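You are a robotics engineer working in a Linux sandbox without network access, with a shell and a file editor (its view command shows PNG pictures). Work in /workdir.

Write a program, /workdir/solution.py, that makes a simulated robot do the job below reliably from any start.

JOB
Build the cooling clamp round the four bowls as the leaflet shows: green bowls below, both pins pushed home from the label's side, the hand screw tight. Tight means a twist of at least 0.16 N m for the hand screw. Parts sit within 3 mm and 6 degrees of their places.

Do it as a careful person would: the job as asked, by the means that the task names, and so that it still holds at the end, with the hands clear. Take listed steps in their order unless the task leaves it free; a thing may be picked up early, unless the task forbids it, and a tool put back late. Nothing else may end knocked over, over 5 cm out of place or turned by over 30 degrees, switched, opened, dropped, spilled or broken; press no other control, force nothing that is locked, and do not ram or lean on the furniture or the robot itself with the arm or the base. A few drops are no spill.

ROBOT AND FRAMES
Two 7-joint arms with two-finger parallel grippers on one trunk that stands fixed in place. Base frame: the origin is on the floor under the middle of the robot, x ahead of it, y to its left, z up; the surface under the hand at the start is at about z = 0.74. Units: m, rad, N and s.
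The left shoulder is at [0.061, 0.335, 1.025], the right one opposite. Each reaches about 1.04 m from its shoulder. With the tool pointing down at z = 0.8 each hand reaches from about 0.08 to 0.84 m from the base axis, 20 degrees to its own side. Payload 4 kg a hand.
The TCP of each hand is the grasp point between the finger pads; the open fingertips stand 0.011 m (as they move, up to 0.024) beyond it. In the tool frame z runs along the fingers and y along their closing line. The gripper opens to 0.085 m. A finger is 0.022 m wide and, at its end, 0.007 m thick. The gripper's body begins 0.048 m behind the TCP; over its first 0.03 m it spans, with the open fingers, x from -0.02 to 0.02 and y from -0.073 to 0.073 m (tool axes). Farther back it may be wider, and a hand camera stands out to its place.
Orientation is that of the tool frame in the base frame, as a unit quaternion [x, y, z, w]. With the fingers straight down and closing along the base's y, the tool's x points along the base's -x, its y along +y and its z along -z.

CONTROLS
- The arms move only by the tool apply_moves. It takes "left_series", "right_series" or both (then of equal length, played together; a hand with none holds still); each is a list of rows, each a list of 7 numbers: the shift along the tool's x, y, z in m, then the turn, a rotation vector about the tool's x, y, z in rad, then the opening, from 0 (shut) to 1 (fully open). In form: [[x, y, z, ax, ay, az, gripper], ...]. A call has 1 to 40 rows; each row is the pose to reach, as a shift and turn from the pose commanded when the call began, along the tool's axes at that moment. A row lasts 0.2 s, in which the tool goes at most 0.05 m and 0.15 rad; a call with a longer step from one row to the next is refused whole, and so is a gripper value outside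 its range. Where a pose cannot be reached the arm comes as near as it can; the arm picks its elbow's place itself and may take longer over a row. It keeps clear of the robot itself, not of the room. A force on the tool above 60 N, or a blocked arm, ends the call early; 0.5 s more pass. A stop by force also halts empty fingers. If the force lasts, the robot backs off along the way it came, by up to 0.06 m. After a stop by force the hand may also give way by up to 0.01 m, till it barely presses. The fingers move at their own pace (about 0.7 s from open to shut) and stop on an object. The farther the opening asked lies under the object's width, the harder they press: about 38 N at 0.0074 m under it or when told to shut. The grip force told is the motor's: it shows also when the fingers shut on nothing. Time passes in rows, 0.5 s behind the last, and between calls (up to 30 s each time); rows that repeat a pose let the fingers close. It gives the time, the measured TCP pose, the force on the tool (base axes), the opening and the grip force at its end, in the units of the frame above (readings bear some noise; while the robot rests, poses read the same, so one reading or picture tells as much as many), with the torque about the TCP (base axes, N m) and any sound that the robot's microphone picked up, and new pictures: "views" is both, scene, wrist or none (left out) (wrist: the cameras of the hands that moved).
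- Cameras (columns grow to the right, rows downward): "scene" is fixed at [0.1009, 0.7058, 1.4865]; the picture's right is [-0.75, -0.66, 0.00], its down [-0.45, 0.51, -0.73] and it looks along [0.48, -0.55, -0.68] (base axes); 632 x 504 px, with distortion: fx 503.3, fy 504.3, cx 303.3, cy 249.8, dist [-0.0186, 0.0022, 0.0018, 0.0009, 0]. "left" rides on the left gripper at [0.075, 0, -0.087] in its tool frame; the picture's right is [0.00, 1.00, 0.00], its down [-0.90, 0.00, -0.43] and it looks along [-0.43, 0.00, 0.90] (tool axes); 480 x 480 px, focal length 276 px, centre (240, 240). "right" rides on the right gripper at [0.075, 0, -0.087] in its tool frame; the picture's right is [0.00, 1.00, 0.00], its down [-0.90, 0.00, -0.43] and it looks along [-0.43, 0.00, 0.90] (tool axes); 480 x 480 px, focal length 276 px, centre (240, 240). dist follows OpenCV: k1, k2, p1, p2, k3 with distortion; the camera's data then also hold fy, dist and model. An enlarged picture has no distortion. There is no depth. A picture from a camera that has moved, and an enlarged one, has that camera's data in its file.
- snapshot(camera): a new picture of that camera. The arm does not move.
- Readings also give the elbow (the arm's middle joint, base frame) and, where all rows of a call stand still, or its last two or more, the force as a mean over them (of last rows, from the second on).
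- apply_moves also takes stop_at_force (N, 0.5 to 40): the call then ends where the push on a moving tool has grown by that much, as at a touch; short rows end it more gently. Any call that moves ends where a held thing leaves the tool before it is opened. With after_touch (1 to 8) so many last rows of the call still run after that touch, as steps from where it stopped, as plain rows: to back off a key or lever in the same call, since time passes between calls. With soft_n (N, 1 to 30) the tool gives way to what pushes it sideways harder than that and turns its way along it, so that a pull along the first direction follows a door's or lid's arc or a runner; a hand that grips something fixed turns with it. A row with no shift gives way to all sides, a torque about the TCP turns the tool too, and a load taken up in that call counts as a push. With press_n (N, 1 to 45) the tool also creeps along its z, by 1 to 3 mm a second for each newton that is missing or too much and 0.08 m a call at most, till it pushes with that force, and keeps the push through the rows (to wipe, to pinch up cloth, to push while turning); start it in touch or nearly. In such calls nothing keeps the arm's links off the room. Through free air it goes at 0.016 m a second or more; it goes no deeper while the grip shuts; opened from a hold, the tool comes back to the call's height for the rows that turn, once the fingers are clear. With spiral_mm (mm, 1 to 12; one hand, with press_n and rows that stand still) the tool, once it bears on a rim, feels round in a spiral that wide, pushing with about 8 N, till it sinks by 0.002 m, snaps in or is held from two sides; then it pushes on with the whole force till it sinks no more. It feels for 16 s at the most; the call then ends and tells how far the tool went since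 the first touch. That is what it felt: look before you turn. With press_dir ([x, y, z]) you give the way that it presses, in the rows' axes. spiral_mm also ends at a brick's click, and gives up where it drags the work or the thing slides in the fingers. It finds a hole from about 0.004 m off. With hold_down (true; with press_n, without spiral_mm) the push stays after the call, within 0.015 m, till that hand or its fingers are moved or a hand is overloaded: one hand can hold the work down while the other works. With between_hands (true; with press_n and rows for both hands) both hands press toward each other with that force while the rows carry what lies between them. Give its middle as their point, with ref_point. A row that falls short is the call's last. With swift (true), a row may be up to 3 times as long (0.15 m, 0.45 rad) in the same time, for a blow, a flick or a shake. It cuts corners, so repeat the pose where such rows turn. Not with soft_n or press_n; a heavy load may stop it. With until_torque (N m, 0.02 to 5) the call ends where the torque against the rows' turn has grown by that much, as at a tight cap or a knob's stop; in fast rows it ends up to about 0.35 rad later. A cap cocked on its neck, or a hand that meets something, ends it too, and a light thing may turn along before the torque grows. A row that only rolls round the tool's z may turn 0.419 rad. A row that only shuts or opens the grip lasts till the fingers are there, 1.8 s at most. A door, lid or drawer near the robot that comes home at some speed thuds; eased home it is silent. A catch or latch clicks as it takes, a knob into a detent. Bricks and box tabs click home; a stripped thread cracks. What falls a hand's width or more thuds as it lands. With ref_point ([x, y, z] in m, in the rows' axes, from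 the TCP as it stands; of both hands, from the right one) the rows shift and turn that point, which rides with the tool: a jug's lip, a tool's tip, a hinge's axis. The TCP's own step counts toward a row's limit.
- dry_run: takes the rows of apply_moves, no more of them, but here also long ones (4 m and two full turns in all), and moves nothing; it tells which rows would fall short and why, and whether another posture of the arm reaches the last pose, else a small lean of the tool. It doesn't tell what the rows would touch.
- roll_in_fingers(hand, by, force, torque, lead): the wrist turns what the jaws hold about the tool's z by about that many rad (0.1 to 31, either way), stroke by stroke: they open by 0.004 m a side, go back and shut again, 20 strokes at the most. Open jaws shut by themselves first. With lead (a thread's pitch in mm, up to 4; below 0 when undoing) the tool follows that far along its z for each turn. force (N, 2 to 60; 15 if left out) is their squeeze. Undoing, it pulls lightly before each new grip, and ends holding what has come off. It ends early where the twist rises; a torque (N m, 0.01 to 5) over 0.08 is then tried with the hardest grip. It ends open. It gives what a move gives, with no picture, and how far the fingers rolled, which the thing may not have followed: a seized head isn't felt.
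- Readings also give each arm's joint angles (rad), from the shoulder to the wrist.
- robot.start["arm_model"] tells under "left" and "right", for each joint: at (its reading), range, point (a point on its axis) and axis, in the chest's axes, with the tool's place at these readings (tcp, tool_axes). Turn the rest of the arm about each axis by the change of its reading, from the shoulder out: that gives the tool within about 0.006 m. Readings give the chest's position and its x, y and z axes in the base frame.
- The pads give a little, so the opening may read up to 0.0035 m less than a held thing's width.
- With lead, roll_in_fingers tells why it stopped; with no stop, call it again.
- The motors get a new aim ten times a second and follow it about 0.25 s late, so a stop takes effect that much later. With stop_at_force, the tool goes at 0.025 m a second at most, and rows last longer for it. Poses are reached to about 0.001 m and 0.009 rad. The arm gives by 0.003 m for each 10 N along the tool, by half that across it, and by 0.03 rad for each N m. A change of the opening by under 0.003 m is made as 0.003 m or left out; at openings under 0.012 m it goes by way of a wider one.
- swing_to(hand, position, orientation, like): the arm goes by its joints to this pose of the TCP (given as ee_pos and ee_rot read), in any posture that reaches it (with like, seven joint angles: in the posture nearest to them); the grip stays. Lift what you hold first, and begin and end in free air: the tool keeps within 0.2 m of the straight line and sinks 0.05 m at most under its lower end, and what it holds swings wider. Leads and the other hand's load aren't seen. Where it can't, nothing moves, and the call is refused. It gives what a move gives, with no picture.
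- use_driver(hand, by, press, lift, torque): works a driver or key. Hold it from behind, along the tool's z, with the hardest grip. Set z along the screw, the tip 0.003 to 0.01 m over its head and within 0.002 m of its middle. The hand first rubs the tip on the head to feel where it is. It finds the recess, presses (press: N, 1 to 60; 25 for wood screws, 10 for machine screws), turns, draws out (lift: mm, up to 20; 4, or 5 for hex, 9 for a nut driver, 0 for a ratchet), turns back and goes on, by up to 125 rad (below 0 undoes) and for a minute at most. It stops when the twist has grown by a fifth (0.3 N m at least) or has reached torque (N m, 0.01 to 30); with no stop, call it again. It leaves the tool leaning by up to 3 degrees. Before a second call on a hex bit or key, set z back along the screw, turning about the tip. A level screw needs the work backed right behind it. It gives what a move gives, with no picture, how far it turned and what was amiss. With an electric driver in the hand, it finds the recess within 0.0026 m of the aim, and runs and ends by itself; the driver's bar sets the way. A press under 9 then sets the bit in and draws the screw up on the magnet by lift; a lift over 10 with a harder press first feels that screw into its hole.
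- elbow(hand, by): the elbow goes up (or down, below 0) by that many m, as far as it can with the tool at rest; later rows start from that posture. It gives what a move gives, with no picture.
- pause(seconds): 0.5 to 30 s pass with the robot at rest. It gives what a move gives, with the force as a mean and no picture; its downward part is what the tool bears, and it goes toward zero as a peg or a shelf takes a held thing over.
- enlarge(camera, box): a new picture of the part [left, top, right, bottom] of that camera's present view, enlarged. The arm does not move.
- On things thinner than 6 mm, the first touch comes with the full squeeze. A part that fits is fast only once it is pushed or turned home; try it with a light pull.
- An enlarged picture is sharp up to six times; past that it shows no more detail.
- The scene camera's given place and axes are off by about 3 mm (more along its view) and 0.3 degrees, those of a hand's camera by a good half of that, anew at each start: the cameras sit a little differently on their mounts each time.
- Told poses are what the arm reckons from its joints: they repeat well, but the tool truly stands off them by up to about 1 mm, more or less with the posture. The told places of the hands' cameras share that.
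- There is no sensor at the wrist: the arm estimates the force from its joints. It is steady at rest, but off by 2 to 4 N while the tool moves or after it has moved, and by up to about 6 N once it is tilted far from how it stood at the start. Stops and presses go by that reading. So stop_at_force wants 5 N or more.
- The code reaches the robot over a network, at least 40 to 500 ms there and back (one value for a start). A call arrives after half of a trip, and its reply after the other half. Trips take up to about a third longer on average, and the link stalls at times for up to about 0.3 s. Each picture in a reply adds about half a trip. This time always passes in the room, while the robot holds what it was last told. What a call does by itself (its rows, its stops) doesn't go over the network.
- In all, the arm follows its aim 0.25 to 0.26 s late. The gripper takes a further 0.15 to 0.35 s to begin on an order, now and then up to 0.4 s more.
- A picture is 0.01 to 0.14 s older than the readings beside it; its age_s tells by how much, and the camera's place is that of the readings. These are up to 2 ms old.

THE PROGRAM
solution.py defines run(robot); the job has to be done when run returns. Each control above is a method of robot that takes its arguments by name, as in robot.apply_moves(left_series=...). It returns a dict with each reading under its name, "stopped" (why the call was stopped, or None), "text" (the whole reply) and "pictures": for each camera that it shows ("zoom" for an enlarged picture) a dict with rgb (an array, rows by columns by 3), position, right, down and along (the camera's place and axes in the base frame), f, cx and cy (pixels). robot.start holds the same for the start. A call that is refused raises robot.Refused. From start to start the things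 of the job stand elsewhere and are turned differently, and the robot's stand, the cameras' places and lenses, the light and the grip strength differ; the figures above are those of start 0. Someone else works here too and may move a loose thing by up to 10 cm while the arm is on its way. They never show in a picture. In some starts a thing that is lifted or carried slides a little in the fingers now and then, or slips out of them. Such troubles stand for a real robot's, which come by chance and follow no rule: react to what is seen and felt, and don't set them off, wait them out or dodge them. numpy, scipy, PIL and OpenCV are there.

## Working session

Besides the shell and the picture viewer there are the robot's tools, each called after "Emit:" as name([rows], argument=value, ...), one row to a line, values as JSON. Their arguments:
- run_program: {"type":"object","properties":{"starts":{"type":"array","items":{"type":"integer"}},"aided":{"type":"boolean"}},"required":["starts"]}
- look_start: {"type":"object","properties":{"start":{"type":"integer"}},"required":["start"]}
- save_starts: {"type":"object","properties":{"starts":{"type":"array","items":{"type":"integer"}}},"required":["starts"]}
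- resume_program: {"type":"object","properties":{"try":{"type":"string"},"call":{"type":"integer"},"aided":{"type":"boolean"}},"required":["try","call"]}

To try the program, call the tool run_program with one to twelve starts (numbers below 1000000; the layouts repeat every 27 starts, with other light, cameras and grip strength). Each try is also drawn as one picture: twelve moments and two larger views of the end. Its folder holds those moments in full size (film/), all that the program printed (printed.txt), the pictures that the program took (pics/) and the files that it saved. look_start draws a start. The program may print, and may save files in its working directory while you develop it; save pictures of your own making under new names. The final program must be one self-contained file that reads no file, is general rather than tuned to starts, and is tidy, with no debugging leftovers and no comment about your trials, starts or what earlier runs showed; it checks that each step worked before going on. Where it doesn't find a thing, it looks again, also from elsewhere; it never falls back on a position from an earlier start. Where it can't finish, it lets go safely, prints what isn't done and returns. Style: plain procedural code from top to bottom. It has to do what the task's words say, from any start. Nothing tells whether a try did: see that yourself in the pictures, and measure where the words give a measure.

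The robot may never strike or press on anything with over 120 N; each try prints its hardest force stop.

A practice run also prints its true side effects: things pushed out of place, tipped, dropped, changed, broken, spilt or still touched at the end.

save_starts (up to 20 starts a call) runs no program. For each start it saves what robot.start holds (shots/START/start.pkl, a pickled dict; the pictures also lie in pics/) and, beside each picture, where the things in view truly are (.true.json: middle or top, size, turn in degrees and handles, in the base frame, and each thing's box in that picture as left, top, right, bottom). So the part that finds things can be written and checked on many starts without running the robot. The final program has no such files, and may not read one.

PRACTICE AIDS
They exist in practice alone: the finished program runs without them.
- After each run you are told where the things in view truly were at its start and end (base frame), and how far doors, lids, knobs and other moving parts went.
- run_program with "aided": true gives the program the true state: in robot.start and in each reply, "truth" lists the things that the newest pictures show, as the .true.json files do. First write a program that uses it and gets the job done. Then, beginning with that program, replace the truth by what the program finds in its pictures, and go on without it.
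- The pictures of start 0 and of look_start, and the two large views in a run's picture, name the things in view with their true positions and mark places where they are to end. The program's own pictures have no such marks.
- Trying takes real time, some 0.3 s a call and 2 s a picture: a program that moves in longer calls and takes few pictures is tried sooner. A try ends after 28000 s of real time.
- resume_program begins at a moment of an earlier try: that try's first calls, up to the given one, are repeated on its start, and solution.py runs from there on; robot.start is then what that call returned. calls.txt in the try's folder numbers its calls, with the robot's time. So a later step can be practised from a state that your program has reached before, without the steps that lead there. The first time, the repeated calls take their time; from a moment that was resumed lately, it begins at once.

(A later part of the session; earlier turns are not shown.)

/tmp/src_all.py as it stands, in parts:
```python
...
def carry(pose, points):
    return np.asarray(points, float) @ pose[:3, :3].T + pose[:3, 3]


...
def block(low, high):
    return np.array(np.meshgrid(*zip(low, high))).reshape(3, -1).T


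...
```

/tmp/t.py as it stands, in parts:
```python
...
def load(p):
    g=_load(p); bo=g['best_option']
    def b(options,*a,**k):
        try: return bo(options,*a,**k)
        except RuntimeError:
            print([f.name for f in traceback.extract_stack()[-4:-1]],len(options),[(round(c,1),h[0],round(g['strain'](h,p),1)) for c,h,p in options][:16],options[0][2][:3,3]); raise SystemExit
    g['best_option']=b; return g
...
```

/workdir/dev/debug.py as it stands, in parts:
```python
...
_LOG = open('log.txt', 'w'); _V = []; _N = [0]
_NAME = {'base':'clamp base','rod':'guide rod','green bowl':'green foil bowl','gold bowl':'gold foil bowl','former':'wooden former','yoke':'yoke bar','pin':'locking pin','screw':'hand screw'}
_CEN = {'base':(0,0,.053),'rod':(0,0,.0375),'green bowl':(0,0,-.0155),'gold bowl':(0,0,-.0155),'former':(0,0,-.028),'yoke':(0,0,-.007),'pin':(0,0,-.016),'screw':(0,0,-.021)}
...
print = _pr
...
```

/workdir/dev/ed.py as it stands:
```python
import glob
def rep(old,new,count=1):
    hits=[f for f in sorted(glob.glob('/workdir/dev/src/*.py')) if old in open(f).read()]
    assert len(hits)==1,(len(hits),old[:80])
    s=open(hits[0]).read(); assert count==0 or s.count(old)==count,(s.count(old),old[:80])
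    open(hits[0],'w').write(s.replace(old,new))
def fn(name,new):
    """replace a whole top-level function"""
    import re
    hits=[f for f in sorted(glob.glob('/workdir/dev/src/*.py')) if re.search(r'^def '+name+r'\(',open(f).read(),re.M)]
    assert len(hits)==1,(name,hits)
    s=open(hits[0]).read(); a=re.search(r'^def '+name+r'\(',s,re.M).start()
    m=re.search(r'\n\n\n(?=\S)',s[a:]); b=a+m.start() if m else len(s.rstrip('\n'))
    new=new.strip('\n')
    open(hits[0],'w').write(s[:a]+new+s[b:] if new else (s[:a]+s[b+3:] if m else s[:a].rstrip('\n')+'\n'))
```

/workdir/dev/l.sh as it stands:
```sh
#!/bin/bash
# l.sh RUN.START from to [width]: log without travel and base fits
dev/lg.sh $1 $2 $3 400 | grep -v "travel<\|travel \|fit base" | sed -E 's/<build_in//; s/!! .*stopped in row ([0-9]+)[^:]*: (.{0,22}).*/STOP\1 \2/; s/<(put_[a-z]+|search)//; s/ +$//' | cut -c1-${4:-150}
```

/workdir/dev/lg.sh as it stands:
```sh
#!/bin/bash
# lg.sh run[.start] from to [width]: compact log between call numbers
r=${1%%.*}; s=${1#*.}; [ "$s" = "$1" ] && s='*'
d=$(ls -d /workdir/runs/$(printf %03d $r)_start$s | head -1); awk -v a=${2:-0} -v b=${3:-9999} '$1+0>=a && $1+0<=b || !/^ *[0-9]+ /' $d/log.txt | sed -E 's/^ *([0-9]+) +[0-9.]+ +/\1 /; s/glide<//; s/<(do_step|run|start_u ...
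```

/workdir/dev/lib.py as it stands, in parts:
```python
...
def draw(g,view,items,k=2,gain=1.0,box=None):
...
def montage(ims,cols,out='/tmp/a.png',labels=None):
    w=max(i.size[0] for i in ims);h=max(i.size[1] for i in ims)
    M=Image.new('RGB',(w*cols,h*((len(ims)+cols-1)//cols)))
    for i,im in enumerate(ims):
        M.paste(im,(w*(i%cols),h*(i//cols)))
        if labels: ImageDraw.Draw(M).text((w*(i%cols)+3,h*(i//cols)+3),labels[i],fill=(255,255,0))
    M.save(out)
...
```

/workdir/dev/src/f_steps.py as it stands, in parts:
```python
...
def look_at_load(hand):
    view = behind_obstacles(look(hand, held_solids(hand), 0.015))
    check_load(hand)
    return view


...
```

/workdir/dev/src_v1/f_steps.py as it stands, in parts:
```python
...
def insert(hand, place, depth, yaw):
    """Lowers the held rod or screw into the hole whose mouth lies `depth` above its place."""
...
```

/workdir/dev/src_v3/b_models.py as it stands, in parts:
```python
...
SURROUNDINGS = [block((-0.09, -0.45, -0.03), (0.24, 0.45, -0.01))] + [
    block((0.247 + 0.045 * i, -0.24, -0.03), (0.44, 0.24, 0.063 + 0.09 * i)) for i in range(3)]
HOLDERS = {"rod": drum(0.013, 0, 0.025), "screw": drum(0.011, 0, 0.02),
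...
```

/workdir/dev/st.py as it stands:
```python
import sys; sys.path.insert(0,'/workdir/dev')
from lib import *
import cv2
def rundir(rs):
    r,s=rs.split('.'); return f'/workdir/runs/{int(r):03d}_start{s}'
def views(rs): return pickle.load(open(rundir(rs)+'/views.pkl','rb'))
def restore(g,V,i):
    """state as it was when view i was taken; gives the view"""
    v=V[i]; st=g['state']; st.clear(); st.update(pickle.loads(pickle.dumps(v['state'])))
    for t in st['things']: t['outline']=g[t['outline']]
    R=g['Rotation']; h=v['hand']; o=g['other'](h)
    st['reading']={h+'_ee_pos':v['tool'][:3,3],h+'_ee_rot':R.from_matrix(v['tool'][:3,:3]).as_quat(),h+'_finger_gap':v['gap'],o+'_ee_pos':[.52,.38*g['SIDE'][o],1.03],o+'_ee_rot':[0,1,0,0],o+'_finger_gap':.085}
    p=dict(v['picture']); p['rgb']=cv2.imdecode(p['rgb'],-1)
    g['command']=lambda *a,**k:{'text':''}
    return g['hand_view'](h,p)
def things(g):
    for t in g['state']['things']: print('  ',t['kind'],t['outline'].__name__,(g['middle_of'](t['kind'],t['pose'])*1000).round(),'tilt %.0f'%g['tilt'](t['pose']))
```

View /tmp/a.png

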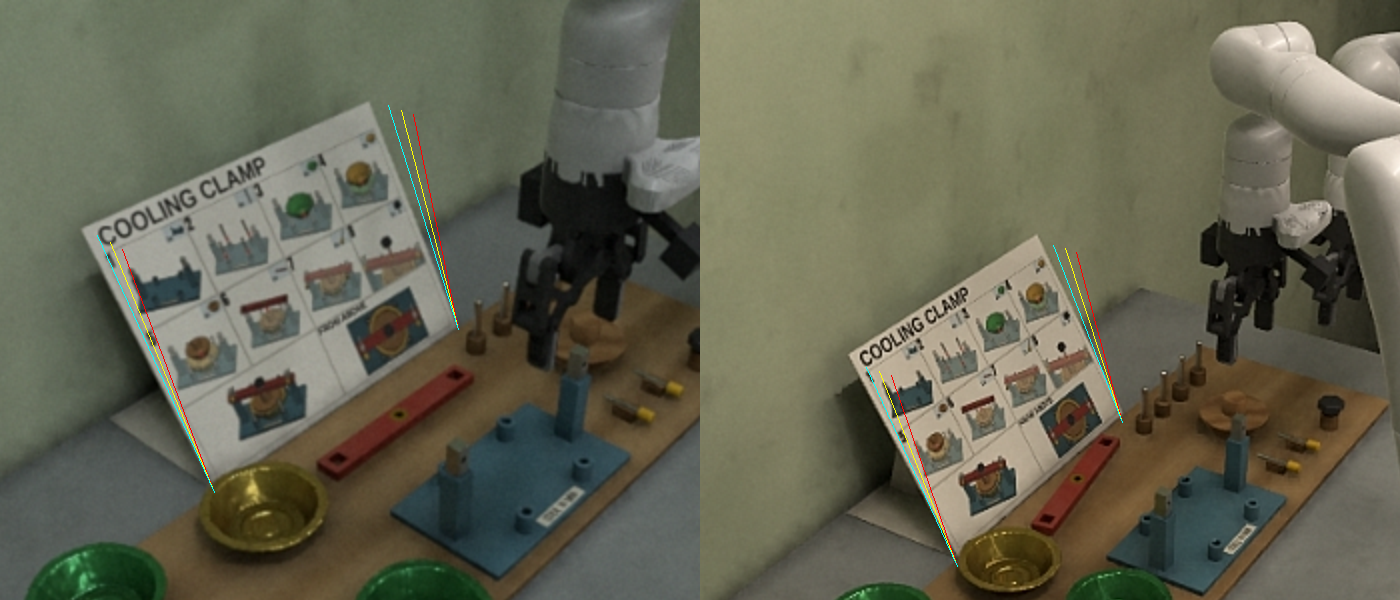

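```bash
cd /workdir && python3 - <<'E'
import sys; sys.path.insert(0,'dev')
from ed import *
rep("block((0.247 + 0.045 * i, -0.24, -0.03), (0.44, 0.24, 0.063 + 0.09 * i)) for i in range(3)]",
    "block((0.247 + 0.02 * i, -0.3, -0.03), (0.44, 0.3, 0.012 + 0.034 * i)) for i in range(8)]")
E
grep "=====\|PRINT\|INJECT" runs/021_start4/log.txt | tail -22 | cut -c1-120; a=$(grep "INJECT" runs/021_start4/log.txt | sed -n 2p | awk '{print $1}'); dev/l.sh 21.4 $a $((a+175)) | grep -v "settle\|set_gap" | cut -c1-140
```

```text
106  159.6 ===== result rod 3 True
106  159.6 ===== rod 4
135  204.9 ===== result rod 4 True
135  204.9 ===== bowl 1
150  230.2 INJECT drop .4
153  236.3 PRINT Trying again: the green bowl has slipped out of the fingers.
196  311.4 ===== result bowl 1 True
196  311.4 ===== bowl 2
230  369.2 ===== result bowl 2 True
230  369.2 ===== bowl 3
245  391.1 INJECT drop .7
248  397.7 PRINT Trying again: the gold bowl has slipped out of the fingers.
259  425.4 PRINT Trying again: no hand gets at the gold bowl.
262  430.7 PRINT Trying again: no hand gets at the gold bowl.
283  475.5 PRINT Trying again: it does not show how the gold bowl sits in the fingers.
287  478.1 PRINT Trying again: it does not show how the gold bowl sits in the fingers.
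291  480.3 PRINT Trying again: it does not show how the gold bowl sits in the fingers.
351  596.8 PRINT Trying again: the gold bowl does not show at its place.
448  793.6 ===== result bowl 3 True
448  793.6 ===== bowl 4
541  981.8 ===== result bowl 4 False
541  981.8 PRINT Not done: bowl 4, former, yoke, pin 1, pin 2, hand screw, tightening the hand screw.
245 INJECT drop .7
248 PRINT Trying again: the gold bowl has slipped out of the fingers.
256 fit gold bowl measure<survey v [82] sup 0.88 moved [1.6 1.6 -2.7] 7.9deg tilt 7.9 err [-85 -73.8 -5.1] truth [632 204 790] y-74 t46
256 fit gold bowl measure<survey v [82] sup 0.90 moved [-1.1 0.2 0.1] 7.5deg tilt 13.7 err [-84.2 -74.3 -4.7] truth [632 204 790] y-74 t46
259 fit gold bowl measure<survey v [82, 83] sup 0.68 moved [-0.2 -0.2 -0.3] 0.7deg tilt 14.3 err [-84.2 -74.6 -5] truth [632 204 790] y-74 t
259 fit gold bowl measure<survey v [82, 83] sup 0.68 moved [0 0 -0.1] 0.9deg tilt 15.2 err [-84 -74.8 -5] truth [632 204 790] y-74 t46
259 PRINT Trying again: no hand gets at the gold bowl.
262 fit gold bowl measure v [85] sup 0.81 moved [-0.1 0.9 1] 2.9deg tilt 18 err [-83.8 -74.6 -3.8] truth [632 204 790] y-74 t46
262 PRINT Trying again: no hand gets at the gold bowl.
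265 fit gold bowl measure v [87] sup 0.81 moved [-0.2 0.7 -0.3] 2.8deg tilt 20.8 err [-83.6 -74.4 -3.8] truth [632 204 790] y-74 t46
272 fit gold bowl measure<fetch v [89] sup 0.58 moved [3.4 -2 0] 4.6deg tilt 16.3 err [-81 -75.6 -4.2] truth [632 204 790] y-74 t46
272 fit gold bowl measure<fetch v [88, 89] sup 0.70 moved [-0.1 -1.6 -0] 11.2deg tilt 5.8 err [-82.5 -74.5 -4.8] truth [632 204 790] y-74 t4
273 L fetch 6 [562.2 42.7 866.2] yaw 202 F [0.4 0.3 3.2] gap 26.9/0  !! ['left hand out of reach, approached as far as the arm can: row 4 (r
276 L fetch 16 [568.8 72.8 804.6] yaw 201 F [-0.2 0.1 1.4] gap 26.1/0
278 L lift 7 [567.9 74.1 824.3] yaw 201 F [-0.3 -0.5 0.4] gap 9.7/33  !! ['left hand out of reach, approached as far as the arm can: row 4 (
283 fit gold bowl fit_load<measure_load<hover v [91] sup 0.25 moved [-0.1 -0 -0.4] 1.9deg tilt 1.6 err [-86.8 -72.6 74.9] truth [632 204 789
283 fit gold bowl fit_load<measure_load<hover v [91] sup 0.27 moved [0.8 -1.8 -1.3] 1.6deg tilt 1.4 err [-85.9 -74.4 74] truth [632 204 789]
283 fit gold bowl fit_load<measure_load<hover v [91] sup 0.53 moved [6.8 9.5 -8.3] 4.6deg tilt 4.9 err [-81.4 -63.9 67] truth [632 204 789] 
283 fit gold bowl fit_load<measure_load<hover v [91] sup 0.60 moved [11.5 4.8 -13.2] 2.1deg tilt 2 err [-75.9 -68 62.1] truth [632 204 789] 
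283 PRINT Trying again: it does not show how the gold bowl sits in the fingers.
287 fit gold bowl fit_load<measure_load<hover v [93] sup 0.18 moved [-0.2 0 -0.3] 1.4deg tilt 1.6 err [-87.6 -74.3 74.8] truth [632 204 789]
287 fit gold bowl fit_load<measure_load<hover v [93] sup 0.26 moved [0.8 -1.7 -1.3] 1.5deg tilt 1.6 err [-86.7 -75.9 73.9] truth [632 204 78
287 fit gold bowl fit_load<measure_load<hover v [93] sup 0.50 moved [7 12.9 -11.1] 2.9deg tilt 2.7 err [-81.2 -62.2 64.1] truth [632 204 789
287 fit gold bowl fit_load<measure_load<hover v [93] sup 0.56 moved [11.9 4.6 -13.2] 2.3deg tilt 1.5 err [-76.3 -69.6 62] truth [632 204 789
287 PRINT Trying again: it does not show how the gold bowl sits in the fingers.
291 fit gold bowl fit_load<measure_load<hover v [95] sup 0.27 moved [-0.2 -0.4 -0.6] 2.7deg tilt 2.1 err [-87.7 -73.8 75.1] truth [632 204 7
291 fit gold bowl fit_load<measure_load<hover v [95] sup 0.34 moved [1.8 -2.1 -2.6] 6.1deg tilt 6.1 err [-87.1 -77.2 73.2] truth [632 204 78
291 fit gold bowl fit_load<measure_load<hover v [95] sup 0.53 moved [6.8 9.6 -8.3] 4.7deg tilt 5 err [-82.2 -64.8 67.4] truth [632 204 789] 
291 fit gold bowl fit_load<measure_load<hover v [95] sup 0.62 moved [10.1 3.7 -12.1] 2.5deg tilt 2.5 err [-78.3 -70 63.6] truth [632 204 789
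291 PRINT Trying again: it does not show how the gold bowl sits in the fingers.
295 L lower<set_down 18 [534.6 398.1 806.7] yaw 21 F [1.3 -0.6 1.5] gap 10.1/33  STOP10 the force on the tool
297 L let_go<set_down 6 [527.3 425.1 844.1] yaw 21 F [0.4 -3.1 -2.7] gap 24.6/0
304 fit gold bowl measure<take_stock v [99] sup 0.57 moved [2.3 1.4 -0.5] 6.8deg tilt 23.9 err [-1.1 8.1 -28.3] truth [632 204 789] y-74 t45
304 fit gold bowl measure<take_stock v [99] sup 0.61 moved [2.1 -0.6 4.9] 3.1deg tilt 26.4 err [1 8.3 -23.1] truth [632 204 789] y-74 t45
305 fit gold bowl measure<take_stock v [100] sup 0.98 moved [0.1 0 2] 0.4deg tilt 28.7 err [6.8 3.4 -0.1] truth [632 204 789] y-74 t45
305 fit gold bowl measure<take_stock v [100] sup 0.98 moved [0 0 0.1] tilt 28.7 err [6.8 3.4 -0.1] truth [632 204 789] y-74 t45
308 fit gold bowl measure<survey v [101] sup 0.95 moved [-2.9 -5.1 -1.2] 17.6deg tilt 41.3 err [3.4 2.2 0.7] truth [632 204 789] y-74 t45
308 fit gold bowl measure<survey v [101] sup 0.95 moved [0 -0.1 0] 0.2deg tilt 41.4 err [3.4 2.1 0.8] truth [632 204 789] y-74 t45
312 fit gold bowl measure<survey v [101, 102] sup 0.51 moved [0 -0 -0] tilt 41.4 err [3.4 2.1 0.8] truth [632 204 789] y-74 t45
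312 fit gold bowl measure<survey v [101, 102] sup 0.51 moved [0 0 0] tilt 41.4 err [3.4 2.1 0.8] truth [632 204 789] y-74 t45
319 fit gold bowl measure<survey v [105] sup 0.00 moved [0 0 0] err [-87.6 -74 -1.5] truth [632 204 789] y-74 t45
319 fit gold bowl measure<survey v [105] sup 0.00 moved [0 0 0] err [-87.6 -74 -1.5] truth [632 204 789] y-74 t45
321 fit gold bowl measure v [106] sup 0.99 moved [0.9 1.4 -0.7] 0.7deg tilt 13 err [0.6 1.5 -1.5] truth [559 598 765] y73 t14
326 fit gold bowl measure<fetch v [108] sup 0.99 moved [-0.3 -1.4 0.9] 1.3deg tilt 14.2 err [0.5 -0.2 -0.5] truth [559 598 765] y73 t14
326 fit gold bowl measure<fetch v [107, 108] sup 0.99 moved [0.1 -0.3 0] 0.1deg tilt 14.1 err [0.6 -0.5 -0.5] truth [559 598 765] y73 t14
327 L fetch 4 [471.8 638.4 798.2] yaw 76 F [-0.4 -1.5 -0.1] gap 25.7/0
329 L fetch 9 [499.9 622.7 775.4] yaw 76 F [-0.5 -1.8 0.7] gap 25.7/0
331 L lift 7 [500.7 622.6 816] yaw 76 F [-2.3 -1.9 -0.6] gap 9/33
336 fit gold bowl fit_load<measure_load<hover v [110] sup 0.78 moved [-0.5 0 -0.7] 2.4deg tilt 1.9 err [0 1 0.5] truth [544 128 863] y107 t3
336 fit gold bowl fit_load<measure_load<hover v [110] sup 0.73 moved [0.1 0.2 -1] 1.9deg tilt 1.9 err [0.7 1.2 0.2] truth [544 128 863] y107
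336 fit gold bowl fit_load<measure_load<hover v [110] sup 0.74 moved [-0.1 0.2 -0.9] 2.6deg tilt 2 err [0.5 1.1 0.3] truth [544 128 863] y10
336 fit gold bowl fit_load<measure_load<hover v [110] sup 0.69 moved [1.1 0.5 -1.5] 2.7deg tilt 1.9 err [1.8 1.5 -0.3] truth [544 128 863] y
339 fit gold bowl fit_load<measure_load v [111] sup 0.76 moved [-0.1 -0.1 -0] 0.1deg tilt 0.1 err [-0.2 0.2 0.1] truth [545 130 836] y107 t1
339 fit gold bowl fit_load<measure_load v [111] sup 0.74 moved [-0.2 -0.1 0] 0.1deg tilt 0.1 err [-0.3 0.1 0.1] truth [545 130 836] y107 t1
339 fit gold bowl fit_load<measure_load v [111] sup 0.74 moved [-0.3 -0.2 0.1] 0.2deg tilt 0.1 err [-0.4 0.1 0.2] truth [545 130 836] y107 t
339 fit gold bowl fit_load<measure_load v [111] sup 0.74 moved [-0.3 -0.1 0] 0.2deg tilt 0.1 err [-0.4 0.1 0.1] truth [545 130 836] y107 t1
342 L lower 15 [483.3 118.5 826.7] yaw 99 F [-1.3 -0.3 0.7] gap 8.6/33
344 L let_go 6 [449.1 111.4 846.9] yaw 99 F [-0.3 0 -0.5] gap 23/0
345 L put_bowl 2 [449.3 111.9 871.5] yaw 99 F [-0.1 -0.9 -1.8] gap 23/0
351 fit gold bowl measure<inspect v [113] sup 0.56 moved [-0.6 -0.3 -7.1] 0.7deg tilt 0.7 err [0.9 0.9 1] truth [543 129 779] y113 t0
351 PRINT Trying again: the gold bowl does not show at its place.
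355 fit gold bowl measure<take_stock v [115] sup 1.00 moved [-1.1 -0.4 -1.2] 1.2deg tilt 21.5 err [0.2 -2.8 -0.5] truth [543 129 779] y113 t
355 fit gold bowl measure<take_stock v [115] sup 1.00 moved [-0.1 -0.3 -1] 0.8deg tilt 21.3 err [-0.1 -3.1 -1.5] truth [543 129 779] y113 t0
358 fit gold bowl measure<survey v [116] sup 1.00 moved [0.3 -1.1 -0.1] 2.6deg tilt 18.8 err [0.4 -3.5 -1.9] truth [543 129 779] y113 t0
358 fit gold bowl measure<survey v [116] sup 1.00 moved [0.1 0.1 0.3] 0.7deg tilt 18.3 err [0.5 -3.3 -1.6] truth [543 129 779] y113 t0
361 fit gold bowl measure<survey v [116, 117] sup 0.00 moved [1.5 -2.8 -1.9] 12.2deg tilt 6 err [1.5 -2.9 -4.2] truth [543 129 779] y113 t0
361 fit gold bowl measure<survey v [116, 117] sup 0.00 moved [0 0 0] tilt 6 err [1.5 -2.9 -4.2] truth [543 129 779] y113 t0
364 fit gold bowl measure<survey v [118] sup 0.51 moved [-2.5 -2.1 -1.5] 4.2deg tilt 4.2 err [-0.8 0.3 6.7] truth [543 129 779] y113 t0
364 fit gold bowl measure<survey v [118] sup 0.56 moved [0.8 -0.1 -4.1] 2.6deg tilt 1.7 err [-0.2 -0.6 2.6] truth [543 129 779] y113 t0
368 fit gold bowl measure<take_stock v [120] sup 0.53 moved [-1.4 -0.5 -0.8] 1.0deg tilt 28 err [4.2 -2.5 7] truth [543 129 779] y113 t0
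368 fit gold bowl measure<take_stock v [120] sup 0.52 moved [-0.4 0.4 -1.1] 0.3deg tilt 27.9 err [3.8 -2.1 5.9] truth [543 129 779] y113 t0
375 fit gold bowl measure<take_stock v [123] sup 0.65 moved [0.8 -0.2 -2] 1.1deg tilt 24.7 err [-15.4 -5.1 63.2] truth [543 129 779] y113 t0
375 fit gold bowl measure<take_stock v [123] sup 0.64 moved [0.2 0.1 -0.9] 0.2deg tilt 24.5 err [-15.1 -5 62.3] truth [543 129 779] y113 t0
379 fit gold bowl measure<take_stock v [125] sup 0.74 moved [-1 1.3 -3.6] 5.5deg tilt 21.4 err [11.3 -0.1 62.1] truth [543 129 779] y113 t0
379 fit gold bowl measure<take_stock v [125] sup 0.69 moved [0.3 0.3 -1.2] 1.2deg tilt 20.3 err [11.5 -0.1 60.9] truth [543 129 779] y113 t0
382 fit gold bowl measure<survey v [126] sup 1.00 moved [-1.9 -0.8 -9] 1.9deg tilt 1.9 err [-0.6 0.1 -0.8] truth [543 129 779] y113 t0
382 fit gold bowl measure<survey v [126] sup 0.00 moved [0 0 0] tilt 1.9 err [-0.6 0.1 -0.8] truth [543 129 779] y113 t0
385 fit gold bowl measure<take_stock v [128] sup 0.89 moved [-1.1 0.3 -1] 0.9deg tilt 24 err [-2.2 -1.3 36.8] truth [543 129 779] y113 t0
385 fit gold bowl measure<take_stock v [128] sup 0.86 moved [0.2 0.1 -1.6] 0.5deg tilt 24.1 err [-2 -1.1 35.2] truth [543 129 779] y113 t0
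388 fit gold bowl measure<survey v [129] sup 0.57 moved [3.9 -0.8 -13.6] 12.1deg tilt 20.6 err [3.3 -4.7 21.2] truth [543 129 779] y113 t0
388 fit gold bowl measure<survey v [129] sup 0.97 moved [-5.9 3.3 -19.8] 5.5deg tilt 15.2 err [-1.5 -0.5 1] truth [543 129 779] y113 t0
391 fit gold bowl measure<survey v [129, 130] sup 1.00 moved [-4 -0 0.7] 11.0deg tilt 5.1 err [-3 1.1 1.2] truth [543 129 779] y113 t0
391 fit gold bowl measure<survey v [129, 130] sup 0.72 moved [1.1 -0.8 -3] 1.6deg tilt 3.7 err [-1.5 0.4 -1.8] truth [543 129 779] y113 t0
395 fit gold bowl measure<take_stock v [132] sup 0.94 moved [-0.6 -0.3 0.2] 2.4deg tilt 31.9 err [7 3.6 -0.3] truth [632 204 789] y-74 t45
395 fit gold bowl measure<take_stock v [132] sup 0.96 moved [-0 -0 -0] 0.1deg tilt 31.9 err [7 3.6 -0.3] truth [632 204 789] y-74 t45
396 fit gold bowl measure<take_stock v [133] sup 0.63 moved [0.2 -1.6 -2.9] 1.7deg tilt 23.2 err [10.4 -2.6 38.3] truth [543 129 779] y113 t
396 fit gold bowl measure<take_stock v [133] sup 0.68 moved [-1.7 -0.2 -1.9] 0.8deg tilt 23.7 err [8.8 -2.9 36.4] truth [543 129 779] y113 t
399 fit gold bowl measure<survey v [134] sup 0.48 moved [1.4 -1.5 5.9] 19.8deg tilt 49.5 err [9.5 6.1 8.7] truth [632 204 789] y-74 t45
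399 fit gold bowl measure<survey v [134] sup 0.91 moved [-4.3 -3.2 -8.5] 6.0deg tilt 55.4 err [5.6 3.7 1.5] truth [632 204 789] y-74 t45
402 fit gold bowl measure<survey v [134, 135] sup 0.50 moved [-0 -0 -0] 0.1deg tilt 55.4 err [5.6 3.7 1.5] truth [632 204 789] y-74 t45
402 fit gold bowl measure<survey v [134, 135] sup 0.50 moved [-0 -0 0] tilt 55.4 err [5.6 3.7 1.5] truth [632 204 789] y-74 t45
```

```bash
cd /workdir && for s in 10 13 5 12; do echo == $s; a=$(grep "PRINT.*slipped" runs/020_start$s/log.txt | head -1 | awk '{print $1}'); dev/lg.sh 20.$s $((a-11)) $a 135 | grep -v "fit \| L " | sed -E 's/ J\[.*\]//' | tail -5; done; python3 dev/views.py 21.4:101 21.4:102 21.4:134 21.4:135 k=.7
```

```text
== 10
590 R push_pin 23 [556.3 -58 884.6] yaw 22 F [-3.8 0.2 2.2] gap 5.5/26  !! ['stops so far: 1', "stopped in row 20 (right hand): the for
601 PRINT Trying again: the pin has slipped out of the fingers.
== 13
                                                              ~~~~~~~^^^^^^^^^^^^^^^^^^^^^^
  File "solution.py", line 1359, in inspect
    raise RuntimeError(f"the {kind} does not show at its place")
RuntimeError: the screw does not show at its place

== 5
384 R settle<push_pin 2 [445.1 -21.5 885.3] yaw -0 F [-0.4 0.5 -0.3] gap 12.7/36  
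387 R settle<push_pin 2 [451.8 -22.2 885.7] yaw -0 F [2.3 -0.5 1.2] gap 12.7/35  
388 R settle<push_pin 2 [451.2 -20.8 884.8] yaw 0 F [0.1 0.1 0.7] gap 12.7/36  
389 R push_pin 22 [503.9 -20.8 884.6] yaw 0 F [0.9 0 0.5] gap 0/29  !! ['stopped in row 18 (right hand): the held thing left the tool; 
395 PRINT Trying again: the pin has slipped out of the fingers.
== 12
                                                              ~~~~~~~^^^^^^^^^^^^^^^^^^^^^^
  File "solution.py", line 1359, in inspect
    raise RuntimeError(f"the {kind} does not show at its place")
RuntimeError: the screw does not show at its place
```

View /tmp/a.png

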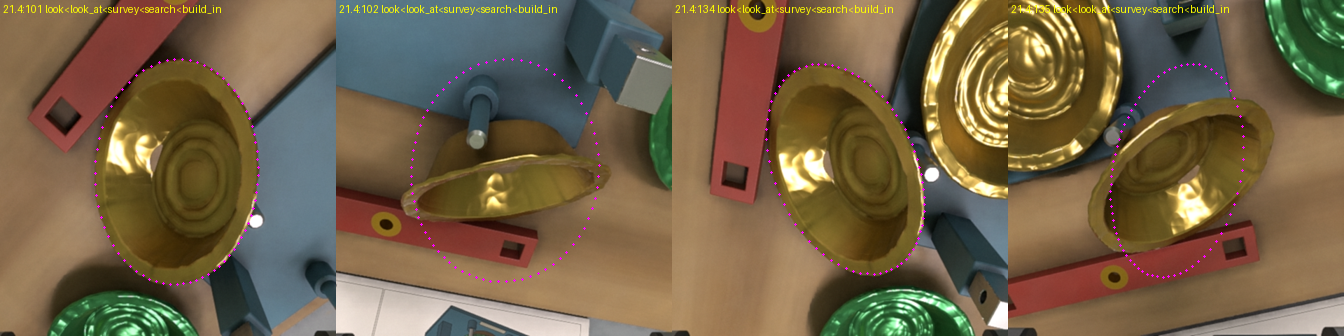

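```bash
cd /workdir && cat > dev/bench_col.py <<'E'
import sys; sys.path.insert(0,'/workdir/dev')
from st import *
g=load(None); carry=g['carry']; Z=g['Z']
NAME={'rod':'guide rod','green bowl':'green foil bowl','gold bowl':'gold foil bowl','former':'wooden former','yoke':'yoke bar','pin':'locking pin','screw':'hand screw'}
CEN={'rod':(0,0,.0375),'green bowl':(0,0,-.0155),'gold bowl':(0,0,-.0155),'former':(0,0,-.028),'yoke':(0,0,-.007),'pin':(0,0,-.016),'screw':(0,0,-.021)}
ring=lambda r,z,n:g['circle'](z*Z,r,(0,0,0),n)[:,:3]
SK={'rod':np.vstack([ring(.002,z,4) for z in np.linspace(.03,.072,8)]),'pin':np.vstack([ring(.003,z,6) for z in (.003,.006,.009,.012,.015)]),
 'former':np.vstack([ring(.01,-.002,10),ring(.03,-.028,12),ring(.044,-.028,16)]),'yoke':np.array([(x,y,-.003) for x in(-.008,.008) for y in (-.08,-.06,-.04,-.025,.025,.04,.06,.08)]),
 'screw':np.vstack([ring(.012,-.006,12),ring(.006,-.006,6)])}
SK['green bowl']=SK['gold bowl']=np.vstack([ring(.058,-.003,24),ring(.04,-.012,16)])
out=[]
for d in sorted(glob.glob('runs/021_*')+glob.glob('runs/023_*')):
    rs=d.split('/')[1].replace('_start','.').lstrip('0'); V=views(rs)
    for i,r in enumerate(V):
        F=[f for f in r['fits'] if f[6].startswith('measure') and f[4]>.55 and f[0] in NAME]
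        if not F: continue
        v=g['behind_obstacles'](restore(g,V,i),None) if 0 else restore(g,V,i)
        col=cv2.blur(v['colour'],(3,3))
        for kind,ol,p0,p,s,ways,who in F:
            T=[t for t in r['truth'] if t['name']==NAME[kind]]; c=carry(p,CEN[kind])
            e=min([np.linalg.norm(c-t['centre']) for t in T],default=1)
            P=carry(p,SK[kind]); px=g['project'](v,P); vis=g['visible'](v,P,px)
            out.append(dict(rs=rs,i=i,kind=kind,ol=ol,s=s,e=e,who=who,f=v['f'],col=g['nearest'](col,px)[vis],pose=p))
pickle.dump(out,open('/tmp/fits.pkl','wb')); print(len(out))
E
time python3 dev/bench_col.py; cat > /tmp/an.py <<'E'
import sys; sys.path.insert(0,'/workdir/dev')
from st import *
g=load(None); out=pickle.load(open('/tmp/fits.pkl','rb'))
for k in g['COUNT']:
    lo,hi=np.transpose(g['LOOKS'][k][2])
    for name,sel in (('true',lambda o:o['e']<.008),('false',lambda o:o['e']>.025)):
        O=[o for o in out if o['kind']==k and sel(o) and len(o['col'])>4]
        if not O: continue
        fr=np.array([np.all((o['col']>lo)&(o['col']<hi),1).mean() for o in O]); med=np.array([np.median(o['col'],0) for o in O])
        print(k,name,len(O),'frac pct',np.percentile(fr,[0,1,5,50,95,99,100]).round(2),'med col 1..99',np.percentile(med,[1,99],axis=0).T.round(2).tolist())
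E
python3 /tmp/an.py
```

```text
3381
rod true 622 frac pct [0.09 0.12 0.13 0.19 1.   1.   1.  ] med col 1..99 [[-1.01, 0.01], [-0.32, 0.26], [-0.43, 0.09]]
rod false 157 frac pct [0.   0.   0.03 1.   1.   1.   1.  ] med col 1..99 [[-1.47, 0.57], [-0.73, 0.45], [-0.85, 0.1]]
green bowl true 313 frac pct [0.92 0.92 0.95 1.   1.   1.   1.  ] med col 1..99 [[-1.11, -0.34], [-0.78, -0.59], [-0.68, -0.47]]
green bowl false 6 frac pct [0.78 0.78 0.78 0.8  0.82 0.82 0.82] med col 1..99 [[-1.11, -0.89], [-0.71, -0.67], [-0.62, -0.58]]
gold bowl true 381 frac pct [0.55 0.57 0.78 0.98 1.   1.   1.  ] med col 1..99 [[-0.92, -0.26], [0.15, 0.25], [-0.98, -0.67]]
gold bowl false 75 frac pct [0.   0.   0.   0.81 0.96 1.   1.  ] med col 1..99 [[-1.01, 0.17], [-0.73, 0.22], [-0.95, -0.4]]
former true 192 frac pct [0.95 0.95 1.   1.   1.   1.   1.  ] med col 1..99 [[-0.66, -0.03], [0.25, 0.32], [-0.44, -0.28]]
former false 109 frac pct [0.   0.   0.   0.05 0.53 0.85 0.96] med col 1..99 [[-1.06, -0.47], [0.15, 0.29], [-0.99, -0.12]]
yoke true 148 frac pct [0.5  0.53 1.   1.   1.   1.   1.  ] med col 1..99 [[-0.91, -0.24], [0.56, 0.8], [-0.17, -0.05]]
pin true 912 frac pct [0.37 0.67 0.77 1.   1.   1.   1.  ] med col 1..99 [[-0.58, 0.15], [0.16, 0.26], [-1.39, -0.84]]
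pin false 73 frac pct [0.07 0.07 0.13 1.   1.   1.   1.  ] med col 1..99 [[-0.98, 0.03], [0.15, 0.25], [-1.31, -0.54]]
screw true 274 frac pct [0.   0.   0.11 1.   1.   1.   1.  ] med col 1..99 [[-1.44, -0.42], [0.01, 0.03], [-0.05, 0.02]]
real	0m30.313s
user	0m31.218s
sys	0m0.836s
```

```bash
cd /workdir && cat > /tmp/an2.py <<'E'
import sys; sys.path.insert(0,'/workdir/dev')
from st import *
g=load(None); out=pickle.load(open('/tmp/fits.pkl','rb')); C={}
def show(O,box=70):
    ims=[];lab=[]
    for o in O:
        if o['rs'] not in C: C[o['rs']]=views(o['rs'])
        v=restore(g,C[o['rs']],o['i']); P=g['project'](v,np.vstack(g['solids_of'](o['kind'],o['pose']))); c=(P.min(0)+P.max(0))/2; h=max(np.ptp(P,axis=0).max()*.75,20)
        ims.append(draw(g,v,[(g[o['ol']],o['pose'],'red')],k=100/h,box=tuple(int(x) for x in (*(c-h),*(c+h)))).resize((200,200))); lab.append(f"{o['rs']}:{o['i']} {o['s']:.2f} f{o['f']:.0f} z{g['middle_of'](o['kind'],o['pose'])[2]*1000:.0f} t{g['tilt'](o['pose']):.0f}")
    montage(ims,7,labels=lab)
def pick(k,sel,n):
    O=list({(o['rs'],o['i']):o for o in sorted(out,key=lambda o:o['s']) if o['kind']==k and sel(o)}.values()); O.sort(key=lambda o:-o['s']); return O[:n]
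show(pick('rod',lambda o:o['e']>.025 and o['f']>280,14)+pick('pin',lambda o:o['e']>.025 and o['f']>280,7)+pick('rod',lambda o:o['e']<.008 and o['f']>280 and g['tilt'](o['pose'])>60,40)[::3][:14])
E
python3 /tmp/an2.py
```

```text
(no output)
```

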